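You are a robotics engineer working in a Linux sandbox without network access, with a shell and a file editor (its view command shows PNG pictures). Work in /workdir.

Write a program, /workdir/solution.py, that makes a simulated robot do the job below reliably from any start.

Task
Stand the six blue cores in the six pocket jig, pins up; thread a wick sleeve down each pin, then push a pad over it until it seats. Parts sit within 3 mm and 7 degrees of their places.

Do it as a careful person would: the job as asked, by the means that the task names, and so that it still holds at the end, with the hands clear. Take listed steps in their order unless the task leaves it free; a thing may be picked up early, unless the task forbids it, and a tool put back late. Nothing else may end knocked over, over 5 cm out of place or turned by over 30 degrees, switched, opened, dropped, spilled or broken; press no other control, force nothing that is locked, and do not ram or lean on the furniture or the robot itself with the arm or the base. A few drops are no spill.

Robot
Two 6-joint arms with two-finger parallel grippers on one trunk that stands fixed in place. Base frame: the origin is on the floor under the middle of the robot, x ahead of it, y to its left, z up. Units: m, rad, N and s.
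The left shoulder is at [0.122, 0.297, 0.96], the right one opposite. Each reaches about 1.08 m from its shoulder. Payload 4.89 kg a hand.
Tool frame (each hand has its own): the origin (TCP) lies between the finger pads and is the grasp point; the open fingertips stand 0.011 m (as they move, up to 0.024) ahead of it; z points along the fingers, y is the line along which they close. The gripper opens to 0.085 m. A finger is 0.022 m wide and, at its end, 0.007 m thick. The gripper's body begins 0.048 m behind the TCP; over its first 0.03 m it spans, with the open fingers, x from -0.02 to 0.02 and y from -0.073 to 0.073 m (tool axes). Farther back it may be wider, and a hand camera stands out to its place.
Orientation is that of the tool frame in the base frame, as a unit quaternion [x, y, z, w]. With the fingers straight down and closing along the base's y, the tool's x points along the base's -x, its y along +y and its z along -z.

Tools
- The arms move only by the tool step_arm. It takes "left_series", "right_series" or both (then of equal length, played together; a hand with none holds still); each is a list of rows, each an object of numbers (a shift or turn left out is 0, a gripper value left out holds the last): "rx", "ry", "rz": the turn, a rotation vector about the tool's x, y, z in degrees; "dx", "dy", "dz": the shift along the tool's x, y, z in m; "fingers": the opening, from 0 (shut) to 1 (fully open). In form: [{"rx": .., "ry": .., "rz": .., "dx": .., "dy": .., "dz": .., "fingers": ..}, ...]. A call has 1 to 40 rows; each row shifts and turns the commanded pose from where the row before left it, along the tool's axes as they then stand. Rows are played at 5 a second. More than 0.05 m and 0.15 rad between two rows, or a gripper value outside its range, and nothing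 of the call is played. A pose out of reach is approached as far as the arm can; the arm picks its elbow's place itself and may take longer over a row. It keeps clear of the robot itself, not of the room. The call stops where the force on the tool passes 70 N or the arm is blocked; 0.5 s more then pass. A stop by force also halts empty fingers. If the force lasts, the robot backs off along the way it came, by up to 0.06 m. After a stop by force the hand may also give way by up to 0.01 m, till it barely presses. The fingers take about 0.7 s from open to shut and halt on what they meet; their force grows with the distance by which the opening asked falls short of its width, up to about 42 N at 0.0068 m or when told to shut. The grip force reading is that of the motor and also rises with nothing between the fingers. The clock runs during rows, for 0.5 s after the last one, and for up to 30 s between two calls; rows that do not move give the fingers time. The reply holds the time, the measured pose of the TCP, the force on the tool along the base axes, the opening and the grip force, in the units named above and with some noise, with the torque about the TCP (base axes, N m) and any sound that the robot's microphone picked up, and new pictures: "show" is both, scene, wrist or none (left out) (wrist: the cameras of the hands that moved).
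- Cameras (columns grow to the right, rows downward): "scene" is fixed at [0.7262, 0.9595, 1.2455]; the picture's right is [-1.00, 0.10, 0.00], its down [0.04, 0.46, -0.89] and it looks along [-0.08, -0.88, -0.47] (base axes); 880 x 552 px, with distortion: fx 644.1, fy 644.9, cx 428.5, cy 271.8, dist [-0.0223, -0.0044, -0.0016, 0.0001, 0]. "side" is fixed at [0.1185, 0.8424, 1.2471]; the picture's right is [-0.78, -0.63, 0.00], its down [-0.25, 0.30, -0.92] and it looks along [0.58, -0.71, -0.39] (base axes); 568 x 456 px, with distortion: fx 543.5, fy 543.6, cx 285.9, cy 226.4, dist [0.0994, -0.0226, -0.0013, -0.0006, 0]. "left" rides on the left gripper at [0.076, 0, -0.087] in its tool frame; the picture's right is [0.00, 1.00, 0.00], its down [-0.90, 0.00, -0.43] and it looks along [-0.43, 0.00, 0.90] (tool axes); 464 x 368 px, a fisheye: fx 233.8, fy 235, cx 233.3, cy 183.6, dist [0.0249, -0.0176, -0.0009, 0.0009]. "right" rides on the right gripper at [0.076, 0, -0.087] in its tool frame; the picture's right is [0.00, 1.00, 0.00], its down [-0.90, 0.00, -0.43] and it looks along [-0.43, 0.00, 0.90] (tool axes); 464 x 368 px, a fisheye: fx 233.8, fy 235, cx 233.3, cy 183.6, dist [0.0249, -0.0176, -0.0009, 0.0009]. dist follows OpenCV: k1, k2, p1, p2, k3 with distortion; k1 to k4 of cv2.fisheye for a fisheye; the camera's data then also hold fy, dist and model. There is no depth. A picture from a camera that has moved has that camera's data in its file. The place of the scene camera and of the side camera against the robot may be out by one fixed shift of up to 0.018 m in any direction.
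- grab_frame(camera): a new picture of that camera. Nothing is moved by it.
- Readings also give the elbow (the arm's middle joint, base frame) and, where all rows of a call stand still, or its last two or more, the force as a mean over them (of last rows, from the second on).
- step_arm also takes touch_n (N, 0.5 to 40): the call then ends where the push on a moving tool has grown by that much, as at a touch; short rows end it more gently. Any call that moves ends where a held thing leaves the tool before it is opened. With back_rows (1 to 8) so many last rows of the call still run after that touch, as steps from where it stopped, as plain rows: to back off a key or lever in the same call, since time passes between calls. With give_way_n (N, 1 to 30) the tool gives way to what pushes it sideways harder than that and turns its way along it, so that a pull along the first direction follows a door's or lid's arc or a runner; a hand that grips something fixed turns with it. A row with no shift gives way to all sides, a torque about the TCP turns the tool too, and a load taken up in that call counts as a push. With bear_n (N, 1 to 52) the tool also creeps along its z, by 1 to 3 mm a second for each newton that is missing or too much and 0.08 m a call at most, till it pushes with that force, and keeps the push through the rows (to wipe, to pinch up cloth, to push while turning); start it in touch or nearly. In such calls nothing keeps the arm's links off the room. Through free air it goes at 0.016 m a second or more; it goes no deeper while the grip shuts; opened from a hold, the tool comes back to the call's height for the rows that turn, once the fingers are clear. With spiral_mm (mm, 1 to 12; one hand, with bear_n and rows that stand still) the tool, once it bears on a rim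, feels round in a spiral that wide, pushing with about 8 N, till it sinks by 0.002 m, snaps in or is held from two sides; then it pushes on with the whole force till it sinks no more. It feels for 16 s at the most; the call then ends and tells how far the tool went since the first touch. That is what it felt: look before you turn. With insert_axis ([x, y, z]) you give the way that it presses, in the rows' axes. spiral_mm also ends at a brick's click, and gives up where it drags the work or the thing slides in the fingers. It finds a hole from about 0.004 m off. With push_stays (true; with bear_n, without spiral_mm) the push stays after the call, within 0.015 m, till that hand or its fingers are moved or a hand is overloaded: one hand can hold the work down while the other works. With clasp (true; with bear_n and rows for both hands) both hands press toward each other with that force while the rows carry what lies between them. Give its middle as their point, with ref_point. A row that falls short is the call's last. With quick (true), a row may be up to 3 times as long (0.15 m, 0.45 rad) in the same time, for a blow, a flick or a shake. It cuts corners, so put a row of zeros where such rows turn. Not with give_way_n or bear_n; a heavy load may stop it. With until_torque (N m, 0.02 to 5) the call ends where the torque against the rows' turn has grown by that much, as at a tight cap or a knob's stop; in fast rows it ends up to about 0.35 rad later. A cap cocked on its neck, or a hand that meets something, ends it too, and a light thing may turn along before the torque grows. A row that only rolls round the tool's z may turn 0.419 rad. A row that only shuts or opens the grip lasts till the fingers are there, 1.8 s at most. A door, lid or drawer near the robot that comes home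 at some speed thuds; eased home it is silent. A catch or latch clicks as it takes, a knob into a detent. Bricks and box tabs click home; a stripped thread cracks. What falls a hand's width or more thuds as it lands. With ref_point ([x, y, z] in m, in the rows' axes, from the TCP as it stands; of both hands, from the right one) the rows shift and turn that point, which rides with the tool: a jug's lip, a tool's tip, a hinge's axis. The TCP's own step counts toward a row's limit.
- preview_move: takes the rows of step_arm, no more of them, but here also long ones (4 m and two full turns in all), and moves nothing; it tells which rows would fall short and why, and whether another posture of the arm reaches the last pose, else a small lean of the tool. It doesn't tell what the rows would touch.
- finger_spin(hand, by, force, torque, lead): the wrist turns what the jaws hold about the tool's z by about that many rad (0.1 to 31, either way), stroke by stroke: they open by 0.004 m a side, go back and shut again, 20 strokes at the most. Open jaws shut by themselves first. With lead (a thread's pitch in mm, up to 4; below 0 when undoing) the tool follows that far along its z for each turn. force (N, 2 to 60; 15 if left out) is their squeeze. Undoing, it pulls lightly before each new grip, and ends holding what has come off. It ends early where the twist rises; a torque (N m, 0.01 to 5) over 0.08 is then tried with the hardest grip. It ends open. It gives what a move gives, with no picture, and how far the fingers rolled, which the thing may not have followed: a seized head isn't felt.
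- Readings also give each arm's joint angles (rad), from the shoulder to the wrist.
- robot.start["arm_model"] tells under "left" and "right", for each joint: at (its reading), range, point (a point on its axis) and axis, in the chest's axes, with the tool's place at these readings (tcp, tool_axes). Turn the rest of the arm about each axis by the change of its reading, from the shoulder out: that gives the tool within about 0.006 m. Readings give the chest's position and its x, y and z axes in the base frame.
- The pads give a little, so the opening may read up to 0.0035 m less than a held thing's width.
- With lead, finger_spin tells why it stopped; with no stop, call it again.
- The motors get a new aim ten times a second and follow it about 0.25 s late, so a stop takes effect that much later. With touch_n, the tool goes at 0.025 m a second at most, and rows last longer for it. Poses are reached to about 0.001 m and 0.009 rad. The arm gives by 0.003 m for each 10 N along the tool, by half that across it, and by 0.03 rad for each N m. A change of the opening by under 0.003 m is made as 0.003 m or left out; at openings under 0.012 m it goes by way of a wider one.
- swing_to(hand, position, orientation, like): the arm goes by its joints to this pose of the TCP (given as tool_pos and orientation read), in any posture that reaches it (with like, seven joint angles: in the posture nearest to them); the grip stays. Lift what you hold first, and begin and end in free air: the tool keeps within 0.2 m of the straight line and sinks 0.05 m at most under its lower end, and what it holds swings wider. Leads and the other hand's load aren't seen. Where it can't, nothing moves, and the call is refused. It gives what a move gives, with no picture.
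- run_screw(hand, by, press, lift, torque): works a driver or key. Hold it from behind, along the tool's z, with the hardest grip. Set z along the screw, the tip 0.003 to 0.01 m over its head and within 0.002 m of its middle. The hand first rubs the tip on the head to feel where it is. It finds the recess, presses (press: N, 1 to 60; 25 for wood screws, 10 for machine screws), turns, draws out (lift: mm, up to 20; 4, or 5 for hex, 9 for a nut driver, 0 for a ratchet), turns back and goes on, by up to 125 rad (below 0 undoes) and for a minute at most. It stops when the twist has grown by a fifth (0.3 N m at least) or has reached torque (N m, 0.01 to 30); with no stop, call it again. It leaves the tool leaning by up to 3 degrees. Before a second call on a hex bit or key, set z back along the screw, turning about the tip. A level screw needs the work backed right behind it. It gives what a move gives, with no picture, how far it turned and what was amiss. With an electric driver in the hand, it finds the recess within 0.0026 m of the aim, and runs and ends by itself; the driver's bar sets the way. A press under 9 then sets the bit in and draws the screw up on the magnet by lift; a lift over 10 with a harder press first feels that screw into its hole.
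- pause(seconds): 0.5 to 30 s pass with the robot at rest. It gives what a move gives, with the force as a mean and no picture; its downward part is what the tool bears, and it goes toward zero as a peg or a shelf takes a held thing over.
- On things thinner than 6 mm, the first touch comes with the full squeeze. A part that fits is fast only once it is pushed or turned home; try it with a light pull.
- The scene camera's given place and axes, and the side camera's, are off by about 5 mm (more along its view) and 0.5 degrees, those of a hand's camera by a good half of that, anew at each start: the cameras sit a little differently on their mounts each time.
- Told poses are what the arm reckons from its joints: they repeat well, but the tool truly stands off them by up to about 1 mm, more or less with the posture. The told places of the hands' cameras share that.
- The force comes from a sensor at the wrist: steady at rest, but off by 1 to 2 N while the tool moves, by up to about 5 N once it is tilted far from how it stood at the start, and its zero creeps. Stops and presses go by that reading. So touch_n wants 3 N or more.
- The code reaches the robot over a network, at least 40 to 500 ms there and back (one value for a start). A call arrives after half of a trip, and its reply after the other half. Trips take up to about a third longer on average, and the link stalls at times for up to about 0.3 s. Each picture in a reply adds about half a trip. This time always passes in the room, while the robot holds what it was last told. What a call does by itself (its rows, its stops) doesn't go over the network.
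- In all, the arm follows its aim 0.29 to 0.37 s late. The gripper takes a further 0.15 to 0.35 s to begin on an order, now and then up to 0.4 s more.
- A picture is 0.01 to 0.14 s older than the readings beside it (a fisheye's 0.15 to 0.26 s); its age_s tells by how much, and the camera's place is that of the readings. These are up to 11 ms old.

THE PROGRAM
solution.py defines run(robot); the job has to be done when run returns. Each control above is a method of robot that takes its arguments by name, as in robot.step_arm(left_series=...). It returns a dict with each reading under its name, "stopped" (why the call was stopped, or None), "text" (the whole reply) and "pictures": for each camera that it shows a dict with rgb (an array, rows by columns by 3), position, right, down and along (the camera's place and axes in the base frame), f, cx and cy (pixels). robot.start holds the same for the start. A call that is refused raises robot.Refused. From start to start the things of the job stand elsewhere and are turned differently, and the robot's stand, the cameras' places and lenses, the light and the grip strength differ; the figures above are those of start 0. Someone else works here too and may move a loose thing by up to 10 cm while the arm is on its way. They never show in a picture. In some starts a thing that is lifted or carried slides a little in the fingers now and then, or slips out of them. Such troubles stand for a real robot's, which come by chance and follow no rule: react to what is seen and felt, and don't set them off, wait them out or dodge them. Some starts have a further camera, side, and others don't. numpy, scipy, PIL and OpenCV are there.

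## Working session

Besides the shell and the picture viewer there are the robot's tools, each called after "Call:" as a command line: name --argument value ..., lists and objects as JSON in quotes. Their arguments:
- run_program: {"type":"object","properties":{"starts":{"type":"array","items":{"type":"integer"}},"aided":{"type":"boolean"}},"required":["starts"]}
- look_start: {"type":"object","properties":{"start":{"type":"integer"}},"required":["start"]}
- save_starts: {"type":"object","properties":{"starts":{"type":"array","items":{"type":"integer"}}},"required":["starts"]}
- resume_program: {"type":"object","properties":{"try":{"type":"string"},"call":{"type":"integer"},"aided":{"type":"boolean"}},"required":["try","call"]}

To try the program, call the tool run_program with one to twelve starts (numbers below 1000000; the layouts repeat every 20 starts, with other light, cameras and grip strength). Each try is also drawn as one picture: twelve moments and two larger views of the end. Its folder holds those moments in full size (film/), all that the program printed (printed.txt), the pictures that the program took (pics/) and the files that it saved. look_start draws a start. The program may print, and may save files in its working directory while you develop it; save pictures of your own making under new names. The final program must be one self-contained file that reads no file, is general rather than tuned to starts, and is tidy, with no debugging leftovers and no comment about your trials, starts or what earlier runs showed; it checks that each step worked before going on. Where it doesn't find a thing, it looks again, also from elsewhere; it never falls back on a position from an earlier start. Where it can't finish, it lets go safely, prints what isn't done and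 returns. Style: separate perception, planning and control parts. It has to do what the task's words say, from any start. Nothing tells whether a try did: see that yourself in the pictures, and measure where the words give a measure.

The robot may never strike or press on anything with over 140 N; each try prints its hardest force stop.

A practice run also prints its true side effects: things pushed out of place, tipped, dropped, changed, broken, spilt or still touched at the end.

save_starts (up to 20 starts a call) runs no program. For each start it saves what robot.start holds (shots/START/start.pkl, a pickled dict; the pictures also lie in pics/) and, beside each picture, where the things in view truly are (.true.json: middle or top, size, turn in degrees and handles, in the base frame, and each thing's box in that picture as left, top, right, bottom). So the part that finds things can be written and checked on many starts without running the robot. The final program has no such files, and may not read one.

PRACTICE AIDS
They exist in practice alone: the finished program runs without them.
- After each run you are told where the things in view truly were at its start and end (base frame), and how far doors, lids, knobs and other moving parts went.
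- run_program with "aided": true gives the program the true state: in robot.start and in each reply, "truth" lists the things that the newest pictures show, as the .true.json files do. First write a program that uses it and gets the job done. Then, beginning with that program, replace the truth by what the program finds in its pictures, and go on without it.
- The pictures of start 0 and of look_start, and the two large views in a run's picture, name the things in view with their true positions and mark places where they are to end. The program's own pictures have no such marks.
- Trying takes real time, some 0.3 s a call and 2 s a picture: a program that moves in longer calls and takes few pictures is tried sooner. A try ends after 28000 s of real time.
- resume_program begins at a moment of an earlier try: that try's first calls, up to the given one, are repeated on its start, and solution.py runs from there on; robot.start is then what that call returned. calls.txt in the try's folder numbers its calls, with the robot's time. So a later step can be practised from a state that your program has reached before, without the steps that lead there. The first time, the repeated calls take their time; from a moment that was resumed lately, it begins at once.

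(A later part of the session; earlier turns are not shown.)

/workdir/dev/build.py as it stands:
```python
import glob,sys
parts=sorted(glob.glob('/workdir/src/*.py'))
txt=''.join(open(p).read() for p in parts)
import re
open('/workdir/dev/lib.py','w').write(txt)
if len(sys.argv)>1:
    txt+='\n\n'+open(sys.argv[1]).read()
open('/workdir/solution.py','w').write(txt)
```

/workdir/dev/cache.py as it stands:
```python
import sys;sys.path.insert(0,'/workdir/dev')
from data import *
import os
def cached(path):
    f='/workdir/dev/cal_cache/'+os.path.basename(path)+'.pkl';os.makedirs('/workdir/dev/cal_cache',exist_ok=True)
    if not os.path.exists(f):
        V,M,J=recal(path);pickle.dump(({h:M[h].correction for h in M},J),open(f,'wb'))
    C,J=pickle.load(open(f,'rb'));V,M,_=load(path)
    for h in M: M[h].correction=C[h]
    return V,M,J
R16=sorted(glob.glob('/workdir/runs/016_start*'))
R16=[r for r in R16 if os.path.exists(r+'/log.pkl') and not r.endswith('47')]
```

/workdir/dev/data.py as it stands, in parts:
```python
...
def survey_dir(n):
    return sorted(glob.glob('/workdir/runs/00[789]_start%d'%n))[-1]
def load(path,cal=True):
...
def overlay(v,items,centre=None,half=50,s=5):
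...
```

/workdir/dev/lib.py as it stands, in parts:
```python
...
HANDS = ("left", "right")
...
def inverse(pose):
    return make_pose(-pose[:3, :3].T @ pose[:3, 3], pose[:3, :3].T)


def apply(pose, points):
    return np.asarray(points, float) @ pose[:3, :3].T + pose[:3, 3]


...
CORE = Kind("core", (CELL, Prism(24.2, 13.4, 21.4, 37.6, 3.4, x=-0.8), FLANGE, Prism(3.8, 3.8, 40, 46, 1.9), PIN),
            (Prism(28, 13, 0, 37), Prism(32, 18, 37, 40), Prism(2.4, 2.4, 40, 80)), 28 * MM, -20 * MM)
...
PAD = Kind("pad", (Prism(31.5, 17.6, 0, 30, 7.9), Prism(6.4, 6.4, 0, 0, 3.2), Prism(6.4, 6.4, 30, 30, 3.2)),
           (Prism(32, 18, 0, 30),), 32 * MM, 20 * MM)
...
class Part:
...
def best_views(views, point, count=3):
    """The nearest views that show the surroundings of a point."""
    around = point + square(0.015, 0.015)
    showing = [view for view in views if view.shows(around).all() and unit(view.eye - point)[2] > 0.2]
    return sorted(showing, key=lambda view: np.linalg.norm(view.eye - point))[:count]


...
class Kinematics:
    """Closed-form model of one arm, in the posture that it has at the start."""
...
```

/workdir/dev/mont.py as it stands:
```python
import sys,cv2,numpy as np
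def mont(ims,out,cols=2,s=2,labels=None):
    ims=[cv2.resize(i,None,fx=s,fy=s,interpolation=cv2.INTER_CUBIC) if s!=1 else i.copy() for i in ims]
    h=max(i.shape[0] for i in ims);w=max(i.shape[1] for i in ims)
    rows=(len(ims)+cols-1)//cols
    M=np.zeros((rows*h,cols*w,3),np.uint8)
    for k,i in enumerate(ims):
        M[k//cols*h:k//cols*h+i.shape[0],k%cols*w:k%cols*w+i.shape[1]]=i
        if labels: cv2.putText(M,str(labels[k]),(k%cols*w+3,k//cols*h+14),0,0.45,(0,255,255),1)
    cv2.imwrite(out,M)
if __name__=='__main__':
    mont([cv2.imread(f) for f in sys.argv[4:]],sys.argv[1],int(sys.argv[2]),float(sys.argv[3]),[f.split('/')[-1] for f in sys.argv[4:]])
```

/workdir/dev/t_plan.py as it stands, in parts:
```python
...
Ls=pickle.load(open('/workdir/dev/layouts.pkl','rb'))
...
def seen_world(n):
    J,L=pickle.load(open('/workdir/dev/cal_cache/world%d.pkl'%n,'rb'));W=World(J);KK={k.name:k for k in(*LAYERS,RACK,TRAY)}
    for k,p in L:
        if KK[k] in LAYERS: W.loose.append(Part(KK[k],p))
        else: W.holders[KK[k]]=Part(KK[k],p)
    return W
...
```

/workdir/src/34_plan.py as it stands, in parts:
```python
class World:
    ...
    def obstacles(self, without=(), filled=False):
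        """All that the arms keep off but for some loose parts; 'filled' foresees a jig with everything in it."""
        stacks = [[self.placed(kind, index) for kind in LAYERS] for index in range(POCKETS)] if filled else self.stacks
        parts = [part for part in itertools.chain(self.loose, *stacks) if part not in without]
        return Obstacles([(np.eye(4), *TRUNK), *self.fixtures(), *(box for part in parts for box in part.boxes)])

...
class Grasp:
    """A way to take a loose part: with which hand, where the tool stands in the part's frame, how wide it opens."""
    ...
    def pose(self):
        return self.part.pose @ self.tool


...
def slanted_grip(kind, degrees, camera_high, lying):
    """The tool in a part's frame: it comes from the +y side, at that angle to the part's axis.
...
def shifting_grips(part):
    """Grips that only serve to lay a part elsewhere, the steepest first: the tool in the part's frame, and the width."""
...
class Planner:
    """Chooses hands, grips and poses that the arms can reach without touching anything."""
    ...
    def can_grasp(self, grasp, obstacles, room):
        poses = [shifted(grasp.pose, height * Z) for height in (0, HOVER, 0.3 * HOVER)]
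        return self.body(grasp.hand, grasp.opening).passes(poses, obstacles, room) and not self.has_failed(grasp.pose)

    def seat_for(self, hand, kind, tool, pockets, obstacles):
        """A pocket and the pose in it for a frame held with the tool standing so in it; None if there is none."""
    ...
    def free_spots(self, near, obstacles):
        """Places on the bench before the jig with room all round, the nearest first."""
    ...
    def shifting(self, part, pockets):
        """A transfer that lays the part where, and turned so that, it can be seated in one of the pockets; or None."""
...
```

```bash
cd /workdir && python3 dev/build.py && (python3 dev/t_plan.py 6 0 1 2 3 & python3 dev/t_plan.py 16 8 9 10; wait); cat dev/exp_survey.py; cat dev/aid.py
```

```text
6 0.89 early[223. -72.]:None | l0:45!! l1:45 lS:90 l2:45 lS:90h l3:45h lS:90h l4:40h STUCK[array([234., -68.,  13.])] | l3:0 l4:0 l1:10 l2:10 r0:10 | l0:45 l1:45 r4:45 r3:45 r2:45  5s
16 0.84 early[-178.  -32.]:None early[-354.  -14.]:('r', 30, array([ 0.47,  0.43, -0.77]), np.float64(5.0), array([-370.,   50.])) | l0:55h!! l1:50! l2:45h l3:50 l4:55 lS:90h l5:45 | l0:0 l5:0 l4:0 l3:0 l2:0 r1:10 | l5:45 r4:45 r3:45 r2:45 r1:45 STUCK[array([-178.,  -32.,   11.])]  6s
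0 0.84 early[-196.   13.]:('r', 32, array([ 0., -0., -1.]), np.float64(5.0), array([-290.,   70.])) | l0:45h! l1:45! l2:45h l3:45 l4:50! l5:45 | l0:0 l1:0 l5:0 l4:0 l3:0 l2:0 | r4:45 r3:45 r2:45 r1:45 r0:45 rS:90 l5:45  6s
8 0.69 early[-179.  -35.]:('r', 30, array([ 0.2 ,  0.01, -0.98]), np.float64(2.5), array([-190.,  150.])) | l0:45! l1:45!! l2:45 l3:45 l4:45! l5:40h! | l0:0 l5:0 l4:0 r3:0 r2:0 r1:0 | l0:45 l5:45 r4:45 r3:45 r2:45 r1:45  6s
1 0.79 early[-352.   11.]:('r', 32, array([ 0.11, -0.14, -0.98]), np.float64(5.0), array([-370.,   50.])) early[-194.  -18.]:('r', 32, array([ 0.39, -0.63, -0.67]), np.float64(5.0), array([-190.,  170.])) | l0:45h! l1:45! l2:45h l3:50 l4:45! l5:55 | l0:0 l1:0 l5:0 l4:0 r3:0 r2:0 | r5:45 r4:45 r3:45 r2:45 r1:45h r0:45  5s
9 0.89 early[-190.  -15.]:('r', 30, array([ 0.28, -0.2 , -0.94]), np.float64(5.0), array([-350.,   70.])) early[ 35. -95.]:('l', 30, array([ 0.16, -0.3 , -0.94]), np.float64(5.0), array([-30.,  90.])) | l0:45h!! l1:55! l2:45h l5:55 lS:90h l3:40h lS:90 l4:45 | l2:0 l3:0 l5:0 l4:0 l0:10 l1:10 | l5:45 r4:45 r3:45 r2:45 r1:45h r0:45  6s
2 0.74 early[  12. -125.]:('l', 32, array([-0., -0., -1.]), np.float64(5.0), array([-30., 170.])) | l0:45h! l1:45! l2:45h l3:45 l4:45h! l5:45! | l5:0 r4:0 r3:0 r2:0 r1:0 r0:0 | l0:45 l1:45 l2:45 l5:45 r4:45 r3:45  6s
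10 0.79 early[ 64. -74.]:('l', 32, array([ 0., -0., -1.]), np.float64(5.0), array([170., 110.])) | l0:45! l1:45h l2:50 l3:45h! l4:55 lS:70 r5:45 | l0:0 l1:0 l5:0 l4:0 r3:0 r2:0 | l0:45 l5:45!! r4:45 r3:45 r2:45h r1:45  6s
3 0.79 early[ 26. -91.]:('l', 30, array([-0.04, -0.  , -1.  ]), np.float64(5.0), array([-110.,   90.])) early[-400.  -24.]:('r', 30, array([ 0.56,  0.32, -0.77]), np.float64(3.5), array([-390.,   50.])) early[-469.   -0.]:('r', 30, array([-0.06, -0.01, -1.  ]), np.float64(5.0), array([-450.,  130.])) | l0:45h!! l1:45! l2:45 l3:45 l4:45! lS:80h r5:45 | l0:0 l1:0 l5:0 l4:0 l3:0 l2:0 | l5:45 r4:45 r3:45h r2:45 r1:45h r0:45  6s
import pickle,time,sys
def run(robot):
    TRACE['file']=open('trace.txt','w')
    link=Link(robot);arms={h:Arm(link,h) for h in HANDS}
    obst=[Box.spanning(np.eye(4),(0.4,-1,0),(1.5,1,0.86))]
    def go(arm,cands,tag):
        body=Body(arm.kinematics,arm.opening)
        for p in cands:
            if body.clearance(p,obst)>0.005:
                path=plan_path(body,arm.pose,p,obst)
                if path:
                    TRACE['tag']=tag;trace(tag,p[:3,3],len(path));return arm.look(path)
        trace('no pose',tag)
    out={}
    try:
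        L,R=arms['left'],arms['right']
        go(R,[tool_pose([0.55,-0.33,1.05],0,-10)],'first')
        v=go(L,[tool_pose([0.66,0.22,1.02],0,-20)],'first')
        J=find_jig(v);trace('jig',J[:3,3],J[:3,0])
        j=J[:3,3]
        obst[:]=[Box.spanning(np.eye(4),(j[0]-0.25,-1,0),(1.5,1,0.79)),Box.spanning(J,(-0.8,-0.5,-0.1),(-0.15,0.04,0.09)),Box.spanning(J,(-0.8,-0.6,-0.1),(0.6,-0.17,0.2))]
        for arm,c,park in((L,j,[0.52,0.5,1.08]),(R,j-0.06*Y,[0.52,-0.4,1.08])):
            V=[]
            if arm is L: go(arm,look_poses(arm.mount,j+[0.0,0.28,-0.02],(0.27,0.31,0.35),[(0,10),(0,0),(0,-10)]),'tray')
            else: go(arm,look_poses(arm.mount,j+[-0.08,-0.33,-0.02],(0.3,0.33,0.36),[(0,10),(0,0),(0,-10)]),'pads')
            for ang in ([(0,10),(0,0),(0,-10)],[(70,0),(70,-10),(55,-10)],[(0,-32)],[(-70,0),(-70,-10),(-55,-10),(-40,-15)]):
                v=go(arm,look_poses(arm.mount,c,(0.18,0.2,0.23,0.26,0.3),ang),'cal')
                if v: V.append(v)
            Jh,seen=calibrate(V,J);trace(seen)
            out[arm.name]=(arm.mount.nominal,arm.mount.correction,Jh)
            go(arm,[tool_pose(park)],'park')
    finally:
        pickle.dump(dict(views=TRACE['views'],cal=out),open('log.pkl','wb'))
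import pickle,numpy as np
def true_things(start):
    Ls=pickle.load(open('/workdir/dev/layouts.pkl','rb'))
    c=[o for o in start['truth'] if o['name']=='blue core'][0]
    for n,T in Ls.items():
        if any(o['centre']==c['centre'] for o in T): return n,T
def true_pose(o,L):
    a=np.radians(o['yaw']);t=np.radians(o['tilt'])
    x=np.array([np.cos(a),np.sin(a),0]);z=np.array([np.sin(a)*np.sin(t),-np.cos(a)*np.sin(t),np.cos(t)])
    P=np.eye(4);P[:3,:3]=np.column_stack([x,np.cross(z,x),z]);P[:3,3]=np.array(o['centre'])-z*L/2
    return P
```

View /workdir/start0/pics/000_scene.png

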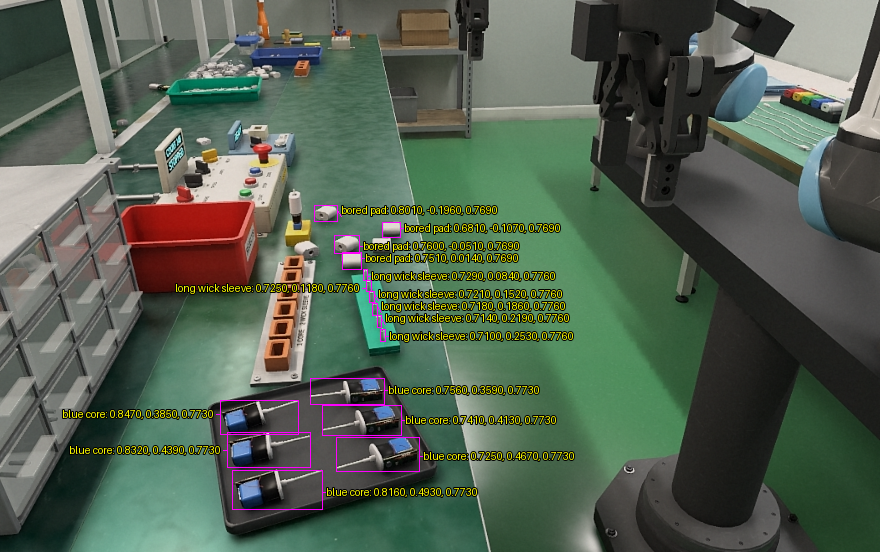

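```bash
cd /workdir && cat > dev/t_dbg3.py <<'EOF'
from t_dbg import *
n=6
W=seen_world(n);st=pickle.load(open('shots/%d/start.pkl'%n,'rb'));kin={h:Kinematics(st,h) for h in HANDS};P=Planner(W,kin)
print(W.jig.round(3))
for h in W.holders.values(): print(h.kind.name,(apply(inverse(W.bench),h.middle)*1000).round(),(inverse(W.bench)@h.pose)[:3,0])
for p in W.loose: print(p.kind.name,(apply(inverse(W.bench),p.middle)*1000).round(),(inverse(W.bench)@p.pose)[:3,2].round(2))
p=min([p for p in W.loose if p.kind is CORE],key=lambda p:np.linalg.norm(apply(inverse(W.bench),p.middle)[:2]*1000-(234,-68)))
W.loose=[q for q in W.loose if q.kind is not CORE or q is p]
O=W.obstacles()
for i in range(6):
    print(i,[(h[0],lean,int(high)) for h in HANDS for lean in(35,40,45,50,55) for high in(False,True) if P.seat_for(h,CORE,slanted_grip(CORE,lean,high,True),[i],O)])
G=[Grasp(h,p,t,w,w+0.01) for t,w in shifting_grips(p) for h in HANDS];G=[g for g in G if P.can_grasp(g,O,0.0006)]
print([(g.hand[0],round(np.degrees(np.arccos(-g.tool[2,2]))),g.pose[:3,0].round(1)) for g in G],'spots',[(apply(inverse(W.bench),s)*1000).round()[:2] for s in P.free_spots(p.middle,W.obstacles([p]))])
for i in range(6):
    T=P.shifting(p,[i]);print(i,T and (apply(inverse(W.bench),Part(CORE,T.goal).middle)*1000).round())
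EOF
python3 dev/t_dbg3.py
```

```text
[[-0.   -1.    0.    0.89]
 [ 1.   -0.    0.    0.06]
 [ 0.    0.    1.    0.79]
 [ 0.    0.    0.    1.  ]]
rack [  1. 115.   6.] [1. 0. 0.]
tray [292. -24.   7.] [0.08 1.   0.  ]
sleeve [-84. 115.  16.] [0. 0. 1.]
sleeve [-51. 114.  16.] [0. 0. 1.]
sleeve [-17. 115.  16.] [0. 0. 1.]
sleeve [ 17. 114.  16.] [0. 0. 1.]
sleeve [ 51. 115.  16.] [0. 0. 1.]
sleeve [ 86. 115.  16.] [0. 0. 1.]
core [296.  22.  13.] [-0.08 -0.99  0.07]
core [352.  19.  13.] [-0.   -1.    0.07]
core [241.  27.  13.] [-0.19 -0.98  0.07]
core [345. -76.  13.] [0.1  0.99 0.07]
core [289. -72.  13.] [0.19 0.98 0.07]
core [234. -68.  13.] [0.07 1.   0.07]
pad [-426.  120.    9.] [ 0.08 -1.    0.  ]
pad [-151.  186.    9.] [ 0.92 -0.39  0.  ]
pad [-405.   20.    9.] [-0.65 -0.76  0.  ]
pad [-171.  123.    9.] [ 0.47 -0.88  0.  ]
pad [16. 55.  9.] [-0.72 -0.69  0.  ]
pad [ 54. 174.   9.] [-0.04 -1.    0.  ]
pad [223. -72.  13.] [-1.   -0.02  0.  ]
0 [('l', 35, 0), ('l', 35, 1), ('l', 40, 0), ('l', 40, 1), ('l', 45, 0), ('l', 45, 1), ('l', 50, 0), ('l', 50, 1), ('l', 55, 0), ('l', 55, 1), ('r', 35, 0), ('r', 35, 1), ('r', 40, 0), ('r', 40, 1), ('r', 45, 0), ('r', 45, 1), ('r', 50, 0), ('r', 50, 1), ('r', 55, 0), ('r', 55, 1)]
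1 [('l', 35, 0), ('l', 35, 1), ('l', 40, 0), ('l', 40, 1), ('l', 45, 0), ('l', 45, 1), ('l', 50, 0), ('l', 50, 1), ('l', 55, 0), ('l', 55, 1), ('r', 35, 0), ('r', 35, 1), ('r', 40, 0), ('r', 40, 1), ('r', 45, 0), ('r', 45, 1), ('r', 50, 0), ('r', 50, 1), ('r', 55, 0), ('r', 55, 1)]
2 [('l', 35, 0), ('l', 35, 1), ('l', 40, 0), ('l', 40, 1), ('l', 45, 0), ('l', 45, 1), ('l', 50, 0), ('l', 50, 1), ('l', 55, 0), ('l', 55, 1), ('r', 35, 0), ('r', 35, 1), ('r', 40, 0), ('r', 40, 1), ('r', 45, 0), ('r', 45, 1), ('r', 50, 0), ('r', 50, 1), ('r', 55, 0), ('r', 55, 1)]
3 [('l', 35, 0), ('l', 35, 1), ('l', 40, 0), ('l', 40, 1), ('l', 45, 0), ('l', 45, 1), ('l', 50, 0), ('l', 50, 1), ('l', 55, 0), ('l', 55, 1), ('r', 35, 0), ('r', 35, 1), ('r', 40, 0), ('r', 40, 1), ('r', 45, 0), ('r', 45, 1), ('r', 50, 0), ('r', 50, 1), ('r', 55, 0), ('r', 55, 1)]
4 [('l', 35, 0), ('l', 35, 1), ('l', 40, 0), ('l', 40, 1), ('l', 45, 0), ('l', 50, 0), ('l', 55, 0), ('r', 35, 0), ('r', 35, 1), ('r', 40, 0), ('r', 40, 1), ('r', 45, 0), ('r', 45, 1), ('r', 50, 0), ('r', 50, 1), ('r', 55, 0), ('r', 55, 1)]
5 [('l', 35, 0), ('l', 40, 0), ('l', 45, 0), ('l', 50, 0), ('l', 55, 0), ('r', 35, 0), ('r', 35, 1), ('r', 40, 0), ('r', 40, 1), ('r', 45, 0), ('r', 45, 1), ('r', 50, 0), ('r', 50, 1), ('r', 55, 0), ('r', 55, 1)]
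[] spots [array([290., 150.]), array([170., 150.]), array([230., 150.]), array([350., 150.]), array([150.,  90.]), array([110., 170.]), array([-10., 170.]), array([-250.,   90.]), array([-130.,   70.]), array([-70., 170.]), array([-250.,  170.]), array([-290.,  130.]), array([-210.,   50.]), array([-330.,   90.]), array([-330.,  170.]), array([-370.,  130.]), array([-450.,   50.]), array([-450.,  170.])]
0 None
1 None
2 None
3 None
4 None
5 None
```

```bash
cd /workdir && cat > dev/t_dbg4.py <<'EOF'
from t_dbg import *
from cache import *
from mont import mont
n=16
W=seen_world(n);st=pickle.load(open('shots/%d/start.pkl'%n,'rb'));kin={h:Kinematics(st,h) for h in HANDS};P=Planner(W,kin)
p=min(W.loose,key=lambda p:np.linalg.norm(apply(inverse(W.bench),p.middle)[:2]*1000-(-178,-32)))
print((inverse(W.bench)@p.pose).round(3))
print([o for o in Ls[n] if o['name']=='bored pad'])
V,M,J=cached(survey_dir(n))
ims=[overlay(v,[(PAD.looks,p.pose)],p.middle,half=70,s=3) for v in best_views(V,p.middle,6)]
mont(ims,'pics/dbg16.png',3,1)
EOF
python3 dev/t_dbg4.py
```

```text
[[ 0.41 -0.19 -0.89 -0.17]
 [-0.91 -0.06 -0.4  -0.03]
 [ 0.03  0.98 -0.2   0.01]
 [ 0.    0.    0.    1.  ]]
[{'name': 'bored pad', 'centre': [0.781, -0.121, 0.769], 'size': [0.032, 0.018, 0.03], 'yaw': -106.0, 'tilt': 90, 'foot_top_z': [0.76, 0.779]}, {'name': 'bored pad', 'centre': [0.663, -0.136, 0.769], 'size': [0.032, 0.018, 0.03], 'yaw': 89.0, 'tilt': 90, 'foot_top_z': [0.76, 0.779]}, {'name': 'bored pad', 'centre': [0.743, -0.05, 0.769], 'size': [0.032, 0.018, 0.03], 'yaw': 154.0, 'tilt': 90, 'foot_top_z': [0.76, 0.779]}, {'name': 'bored pad', 'centre': [0.66, 0.035, 0.769], 'size': [0.032, 0.018, 0.03], 'yaw': 104.0, 'tilt': 90, 'foot_top_z': [0.76, 0.779]}, {'name': 'bored pad', 'centre': [0.852, -0.195,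 0.769], 'size': [0.032, 0.018, 0.03], 'yaw': -137.0, 'tilt': 90, 'foot_top_z': [0.76, 0.779]}]
```

View /workdir/pics/dbg16.png

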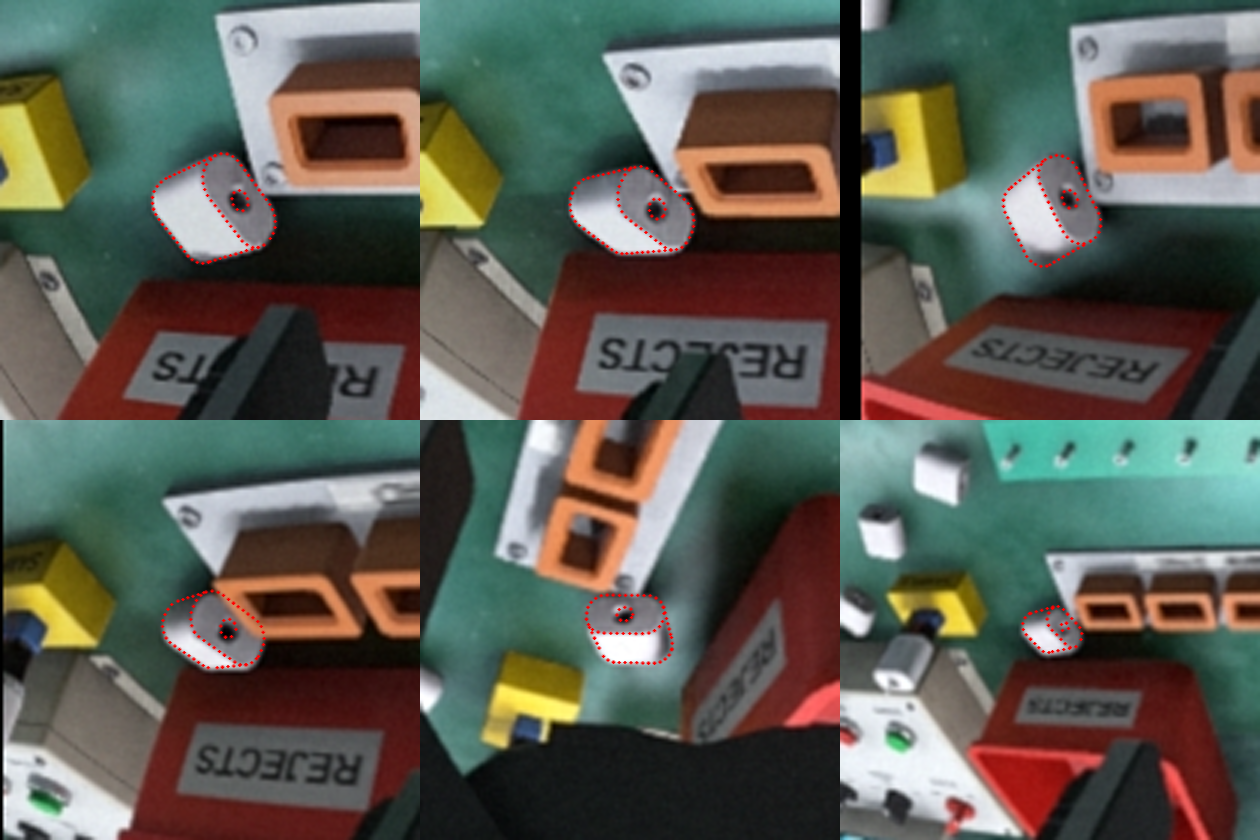

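```bash
cd /workdir && cat runs/016_start*/moves.txt | python3 -c "
import sys,re,collections
c=collections.Counter()
for l in sys.stdin:
    m=re.search(r'\] \S+ (.*)$',l.split('] [',1)[1]) if '] [' in l else None
    if m: c[re.sub(r'[-\d.]+','#',m.group(1))[:220]]+=1
for k,v in c.most_common(20): print(v,k)
"; sed -n 1,75p runs/016_start22/trace.txt | cut -c1-200
```

```text
1489  []
66 stopped in row # (left hand): the force on the tool changed  []
13 stopped in row # (right hand): the held thing left the tool; []
7 stopped in row # (right hand): the force on the tool change []
6 stopped in row # (right hand): the force on the tool changed []
3 stopped in row # (left hand): the held thing left the tool;  []
2 stopped in row # (left hand): the force on the tool changed []
42.0 core 5 left [706. 430. 773.]
54.7   ok lifted [0.13 0.15 0.28] tool [ 0.28 -0.14 -0.15] (-86.0, 86) 27.5
61.4   ok above [0.61 0.21 0.24] tool [-0.58  0.21  0.31] (89.0, 0) 27.5
63.5   insert False [-0.07 -0.2   0.04] [-3.  -0.6 -0.8]
64.6   ok in [ 0.16  0.19 -0.  ] tool [-0.1   0.19  0.12] (89.0, 0) 27.5
68.2   result (array([ 0., -1.,  0.]), 90.0, 0)
68.2 core 4 left [712. 374. 773.]
76.8   ok lifted [-0.67  0.34 -0.38] tool [ 0.77  0.33 -0.15] (-91.0, 86) 27.5
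84.7   ok above [0.24 0.56 1.2 ] tool [ 1.02 -0.56 -0.68] (90.0, 0) 27.5
87.1   insert True [-0.54  0.    3.49] [-3.7 -0.2 -1.4]
88.2   ok in [ 1.27 -0.    1.  ] tool [1.61 0.   0.2 ] (90.0, 0) 27.5
92.2   result (array([0., 0., 0.]), 90.0, 0)
92.2 core 3 left [612. 421. 773.]
105.4   ok lifted [-0.77 -0.22 -0.23] tool [ 0.51 -0.09  0.65] (100.0, 86) 27.5
111.0   SLIP above [ 3.22 -0.9  -3.17] tool [ 0.32 -0.89  4.51] (99.0, 1) 25.5
114.3   insert True [-0.15 -0.1   5.37] [-2.6 -0.8 -0.6]
117.6   insert True [-0.55  0.1   6.17] [-3.6 -0.9 -0.6]
121.1   insert True [1.05 0.2  5.47] [-2.3 -1.1 -0.3]
124.4   insert True [-0.05  0.2   5.87] [-2.2 -1.6 -0.5]
127.8   insert True [-0.15 -0.2   5.37] [-2.6 -0.3 -0.2]
128.9   SLIP in [ 3.38 -0.79 -2.56] tool [-0.2  -0.81  4.23] (100.0, 1) 25.2
132.5   result (array([0., 0., 0.]), 90.0, 0)
132.5 core 2 left [617. 365. 773.]
136.4 MOVED? [(array([688., 430., 773.]), 117.0, 86)]
136.4 core 2 left [688. 430. 773.]
145.2   ok lifted [0.   0.05 0.24] tool [ 0.14  0.05 -0.2 ] (117.0, 86) 27.5
150.9   SLIP above [ 3.16  0.07 -2.26] tool [-0.62  0.05  3.83] (90.0, 3) 27.5
154.7   insert True [1.62 0.17 4.34] [-1.9 -1.  -1.2]
155.8   SLIP in [ 2.54 -0.23 -1.8 ] tool [-0.52 -0.25  3.07] (90.0, 3) 27.5
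159.4   result (array([ 0., -1.,  0.]), 90.0, 0)
159.4 core 1 left [717. 318. 773.]
169.4   ok lifted [0.06 0.1  0.33] tool [-0.25  0.09 -0.23] (-83.0, 86) 27.5
177.6   SLIP above [ 2.51 -0.19 -3.06] tool [-0.75  0.21  3.88] (90.0, 5) 27.3
181.2   insert True [-0.06  0.01  6.68] [-2.4 -0.7 -0.1]
184.5   insert True [ 0.34 -0.39  4.48] [-2.1 -0.7 -0.5]
185.6   SLIP in [ 2.22 -0.8  -2.69] tool [-0.66  0.78  3.43] (90.0, 3) 27.3
189.2   result (array([0., 0., 0.]), 90.0, 0)
189.2 core 0 left [623. 309. 773.]
202.2   SLIP lifted [0.99 0.33 1.86] tool [ 0.29  0.34 -2.09] (89.0, 86) 27.5
207.8   SLIP above [-1.62 -0.39  1.64] tool [-0.21 -0.39 -2.3 ] (90.0, 0) 27.5
211.2   insert False [0.01 0.21 0.28] [-3.  -0.5 -0.8]
212.3   SLIP in [-1.62 -0.5   1.44] tool [-0.06 -0.51 -2.17] (90.0, 1) 27.5
215.9   result (array([0., 0., 0.]), 90.0, 0)
236.5 sleeve 5 left [660.  50. 776.]
247.1   ok lifted [ 0.7  -0.3  -0.42] tool [-0.7  -0.3   0.42] (-85.0, 1) 5.5
250.6   ok above [ 1.3   0.   -0.62] tool [-1.3  -0.01  0.62] (-84.0, 1) 5.5
254.2   insert True [-0.6  -0.2   0.62] [-0.2  0.   0.4]
255.3   ok in [ 0.5   0.2  -0.72] tool [-0.5   0.2   0.72] (-85.0, 1) 5.5
258.9   result (array([ 0.,  0., -0.]), -85.0, 0)
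258.9 sleeve 4 left [664.  16. 776.]
267.6   ok lifted [-1.1   0.    0.18] tool [ 1.1   0.01 -0.18] (-85.0, 1) 5.5
271.1   ok above [-1.1   0.2  -0.32] tool [1.1  0.21 0.32] (-85.0, 0) 5.5
274.4   insert False [ 0.2  -0.2   0.12] [ 0.2 -0.3  0.5]
275.5   ok in [-1.3   0.2  -0.42] tool [1.3  0.19 0.42] (-85.0, 0) 5.5
279.1   result (array([ 0.,  0., -0.]), -84.0, 0)
283.2 sleeve 3 right [667. -18. 776.]
294.1   SLIP lifted [  8.71   4.45 -40.92] tool [-8.4   4.34 40.99] (-68.0, 90) 0.0
294.1 sleeve 3 right [670. -52. 776.]
302.5   ok lifted [-0.   -0.29 -0.32] tool [-0.   -0.29  0.31] (-85.0, 0) 5.5
306.0   ok above [-0.2  -0.2   0.18] tool [ 0.21 -0.2  -0.18] (-84.0, 0) 5.5
309.2   insert False [0.1  0.3  0.32] [-0.7 -0.6 -0.4]
310.4   ok in [-0.15 -0.06  0.48] tool [ 0.15 -0.06 -0.48] (-84.0, 1) 5.5
313.9   result (array([ 0.,  0., -0.]), -82.0, 0)
313.9 sleeve 2 right [673. -86. 776.]
323.4   ok lifted [-0.8  -0.05  0.58] tool [ 0.79 -0.06 -0.59] (-85.0, 0) 5.5
326.8   ok above [-0.4  -0.05  0.68] tool [ 0.39 -0.05 -0.68] (-85.0, 0) 5.5
330.1   insert False [0.4  0.1  0.52] [-0.8 -1.2  0.3]
331.2   ok in [-0.3  -0.2   0.38] tool [ 0.31 -0.19 -0.38] (-84.0, 1) 5.5
334.8   result (array([ 0.,  0., -0.]), -82.0, 0)
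334.8 sleeve 1 right [ 676. -120.  776.]
344.2   ok lifted [ 0.5  -0.24 -0.22] tool [-0.5  -0.25  0.22] (-85.0, 1) 5.5
347.7   ok above [ 0.45 -0.16  0.48] tool [-0.45 -0.16 -0.48] (-85.0, 0) 5.5
351.0   insert False [ 0.7   0.3  -0.38] [-0.7 -0.4  0.9]
352.1   ok in [ 0.35 -0.16  0.38] tool [-0.35 -0.16 -0.38] (-85.0, 0) 5.5
355.5   result (array([ 0.,  0., -0.]), -85.0, 0)
```

```bash
cd /workdir && for r in runs/016_start*; do echo $r; awk '/ pad [0-9] /{p=1} p&&/result|insert|SLIP|STOP|MOVED|TROUBLE/' $r/trace.txt | cut -c1-170 | grep -v "insert False" ; done | head -120
```

```text
runs/016_start21
343.5 MOVED? []
348.8   SLIP lifted [  88.33 -120.08  -39.86] tool [-130.03  -37.89  -73.93] (16.0, 90) 28.3
367.3   SLIP above [ 2.13 -0.08  0.1 ] tool [-1.58 -0.07  1.44] (-89.0, 180) 28.8
375.3   result (array([ 0.,  0., -0.]), -89.0, 180)
378.5 MOVED? []
385.0   SLIP lifted [153.03 -63.03 -41.08] tool [-62.64 101.57 121.81] (38.0, 90) 28.3
403.3   SLIP above [ 1.9  -0.15 -1.45] tool [0.31 0.14 2.37] (90.0, 0) 28.3
408.2   SLIP in [ 2.   -0.05 -1.55] tool [0.31 0.04 2.51] (90.0, 0) 28.3
411.1   result (array([ 1.,  0., -0.]), 90.0, 0)
runs/016_start22
394.7   SLIP lifted [2.19 2.22 2.39] tool [ 3.9 -0.2  0.5] (-48.0, 90) 28.7
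401.6   SLIP above [-1.27  0.01 -1.9 ] tool [ 2.24 -0.    0.45] (90.0, 0) 28.4
407.3   SLIP in [-0.93 -0.15 -2.08] tool [ 2.13 -0.16  0.81] (90.0, 1) 28.4
410.9   result (array([ 0.,  0., -0.]), 90.0, 0)
431.1   insert True [-0.44 -0.4  24.09] [-2.1 -0.1 -1.3]
435.6   result (array([ 0.,  0., -0.]), 94.0, 0)
455.3   insert True [ 0.66 -0.1  22.49] [-2.1  0.1 -0.9]
460.0   result (array([ 0.,  0., -0.]), 90.0, 0)
475.9 PATH STOP stopped in row 1 (right hand): the held thing left the tool; the commanded pose is now the measured one
498.4   insert True [ -6.44 -50.3    2.79] [ 1.3 -3.7  1.6]
499.5   SLIP in [-3.7  -0.12 -1.63] tool [ 3.86  0.74 -0.96] (102.0, 21) 26.7
503.1   result (array([ 0., 48., -0.]), 90.0, 0)
runs/016_start25
421.0   result (array([  0.,  -2., -21.]), 90.0, 9)
438.4   SLIP above [ 2.45  0.46 -1.97] tool [ 0.35 -0.47  3.13] (90.0, 4) 26.7
442.1   insert True [ 0.42  0.56 23.22] [1.5 2.  0.1]
443.2   SLIP in [ 2.15 -0.04 -0.47] tool [1.19 0.03 1.85] (90.0, 6) 27.7
446.9   result (array([ 0.,  0., -0.]), 158.0, 0)
472.7   SLIP above [ 2.5  -0.53 -1.95] tool [-0.38 -0.54  3.14] (90.0, 1) 26.4
476.5   insert True [ 0.46 -1.03 23.74] [1.5 2.2 0.5]
477.6   SLIP in [ 1.9   0.27 -2.15] tool [0.19 0.26 2.86] (90.0, 1) 26.4
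481.1   result (array([ 0.,  0., -0.]), 89.0, 0)
503.8   insert True [ 0.26  0.6  24.49] [1.3 2.1 0. ]
508.5   result (array([ 0.,  0., -0.]), 84.0, 0)
runs/016_start28
346.8   SLIP lifted [ 0.22 -0.63 -2.35] tool [-1.28 -0.4   2.04] (163.0, 90) 28.3
352.9   SLIP above [ 3.3  -0.5  -0.25] tool [-2.15 -0.5   2.51] (89.0, 1) 28.3
358.1   SLIP in [ 3.43 -0.7  -0.6 ] tool [-2.   -0.7   2.85] (89.0, 1) 28.3
361.1   result (array([-0.,  0., -0.]), 88.0, 0)
367.1 MOVED? []
373.4   SLIP lifted [155.74 145.31  14.18] tool [ 160.38  -52.85 -130.6 ] (88.0, 0) 28.9
388.4   SLIP lifted [-0.42  0.57  2.23] tool [-0.94 -0.28 -2.13] (-166.0, 90) 28.3
399.0   insert True [-2.27 -0.7  29.24] [ 2.  -1.1 -0.4]
400.0   SLIP in [-2.79 -0.27  1.86] tool [-0.35  0.27 -3.33] (89.0, 11) 28.9
403.2   result (array([-5., -1., 26.]), 92.0, 29)
426.1   result (array([-0.,  0., -0.]), 88.0, 0)
452.7   result (array([-0.,  0., -0.]), 90.0, 0)
runs/016_start30
348.5   SLIP above [2.09 0.27 0.15] tool [-1.32  0.27  1.63] (89.0, 1) 28.4
354.1   SLIP in [2.19 0.37 0.55] tool [-1.71  0.37  1.48] (89.0, 0) 28.4
357.5   result (array([ 0.,  0., -0.]), 89.0, 0)
368.2 MOVED? []
374.9   SLIP lifted [ 44.68 -71.23 -40.6 ] tool [63.81 68.15 -0.81] (97.0, 90) 28.4
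395.0   SLIP above [-1.05  0.57 -1.97] tool [-2.13 -0.56  0.65] (-90.0, 179) 27.2
400.7   SLIP in [-1.27  0.04 -2.  ] tool [-2.31 -0.04  0.52] (-90.0, 180) 27.2
404.2   result (array([ 0.,  0., -0.]), -90.0, 180)
426.4   insert True [0.46 0.3  4.59] [-2.9  1.3 -2.6]
431.0   result (array([ 0.,  0., -0.]), -90.0, 180)
runs/016_start31
384.8   SLIP lifted [-0.41  1.04 -2.68] tool [-2.57 -0.62  1.22] (-126.0, 90) 28.1
391.2   SLIP above [1.89 0.5  0.58] tool [-1.75  0.5   0.92] (91.0, 0) 28.1
396.4   SLIP in [2.39 0.84 0.78] tool [-2.24  0.84  1.13] (91.0, 0) 28.1
399.5   result (array([-0.,  0., -0.]), 91.0, 0)
413.8   SLIP lifted [ -2.61  -1.03 -40.25] tool [30.3  -1.19 26.62] (-93.0, 90) 27.7
435.8   result (array([-0.,  0., -0.]), -93.0, 180)
463.2   insert True [-1.34  0.6  19.49] [ 1.5 -1.6 -1.1]
464.1   SLIP in [-0.7   0.52  3.95] tool [-2.31  0.52 -3.28] (90.0, 7) 27.4
467.0   result (array([-0.,  0., -0.]), 85.0, 0)
runs/016_start34
343.7   insert True [ 1.31  0.1  23.54] [-0.3  1.4 -0.1]
348.2   result (array([ 0., -1., -0.]), 87.0, 0)
354.2 MOVED? []
360.3   SLIP lifted [  42.56 -144.13  -39.57] tool [-12.19 148.56  43.94] (-178.0, 90) 27.2
393.6   result (array([ 1.,  0., -0.]), -90.0, 180)
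415.6   insert True [ 0.36  0.4  18.09] [-0.3 -0.7 -1.8]
420.0   result (array([ 0.,  0., -0.]), 94.0, 0)
runs/016_start37
304.8 MOVED? []
311.4   SLIP lifted [ 60.75 -44.61 -38.19] tool [ 7.82 56.81 62.06] (-82.0, 90) 29.3
333.0   result (array([-0., -1., -0.]), 90.0, 0)
336.3 MOVED? []
342.4   SLIP lifted [ -2.11 -57.57 -40.33] tool [ 22.53 -57.29  33.99] (97.0, 90) 26.4
361.6   insert True [ 2.86 -0.8  21.79] [-0.5 -0.4  1.4]
362.5   SLIP in [ 0.03 -0.29  2.5 ] tool [ 1.79  0.3  -1.74] (89.0, 6) 27.5
365.6   result (array([-0.,  0., -0.]), 74.0, 0)
396.3   result (array([-0.,  0., -0.]), -92.0, 180)
runs/016_start39
413.0   SLIP above [-0.55  0.47 -2.07] tool [1.85 0.46 1.08] (88.0, 0) 27.1
417.1   insert True [-0.58 -0.13 24.22] [-0.8 -2.1 -0.4]
422.2   result (array([ 0.,  0., -0.]), 91.0, 0)
451.0   result (array([ 0.,  0., -0.]), -94.0, 180)
472.8   insert True [0.16 0.   5.99] [-0.7 -1.9 -0.6]
477.8   result (array([ 0.,  0., -0.]), 93.0, 0)
runs/016_start47
```

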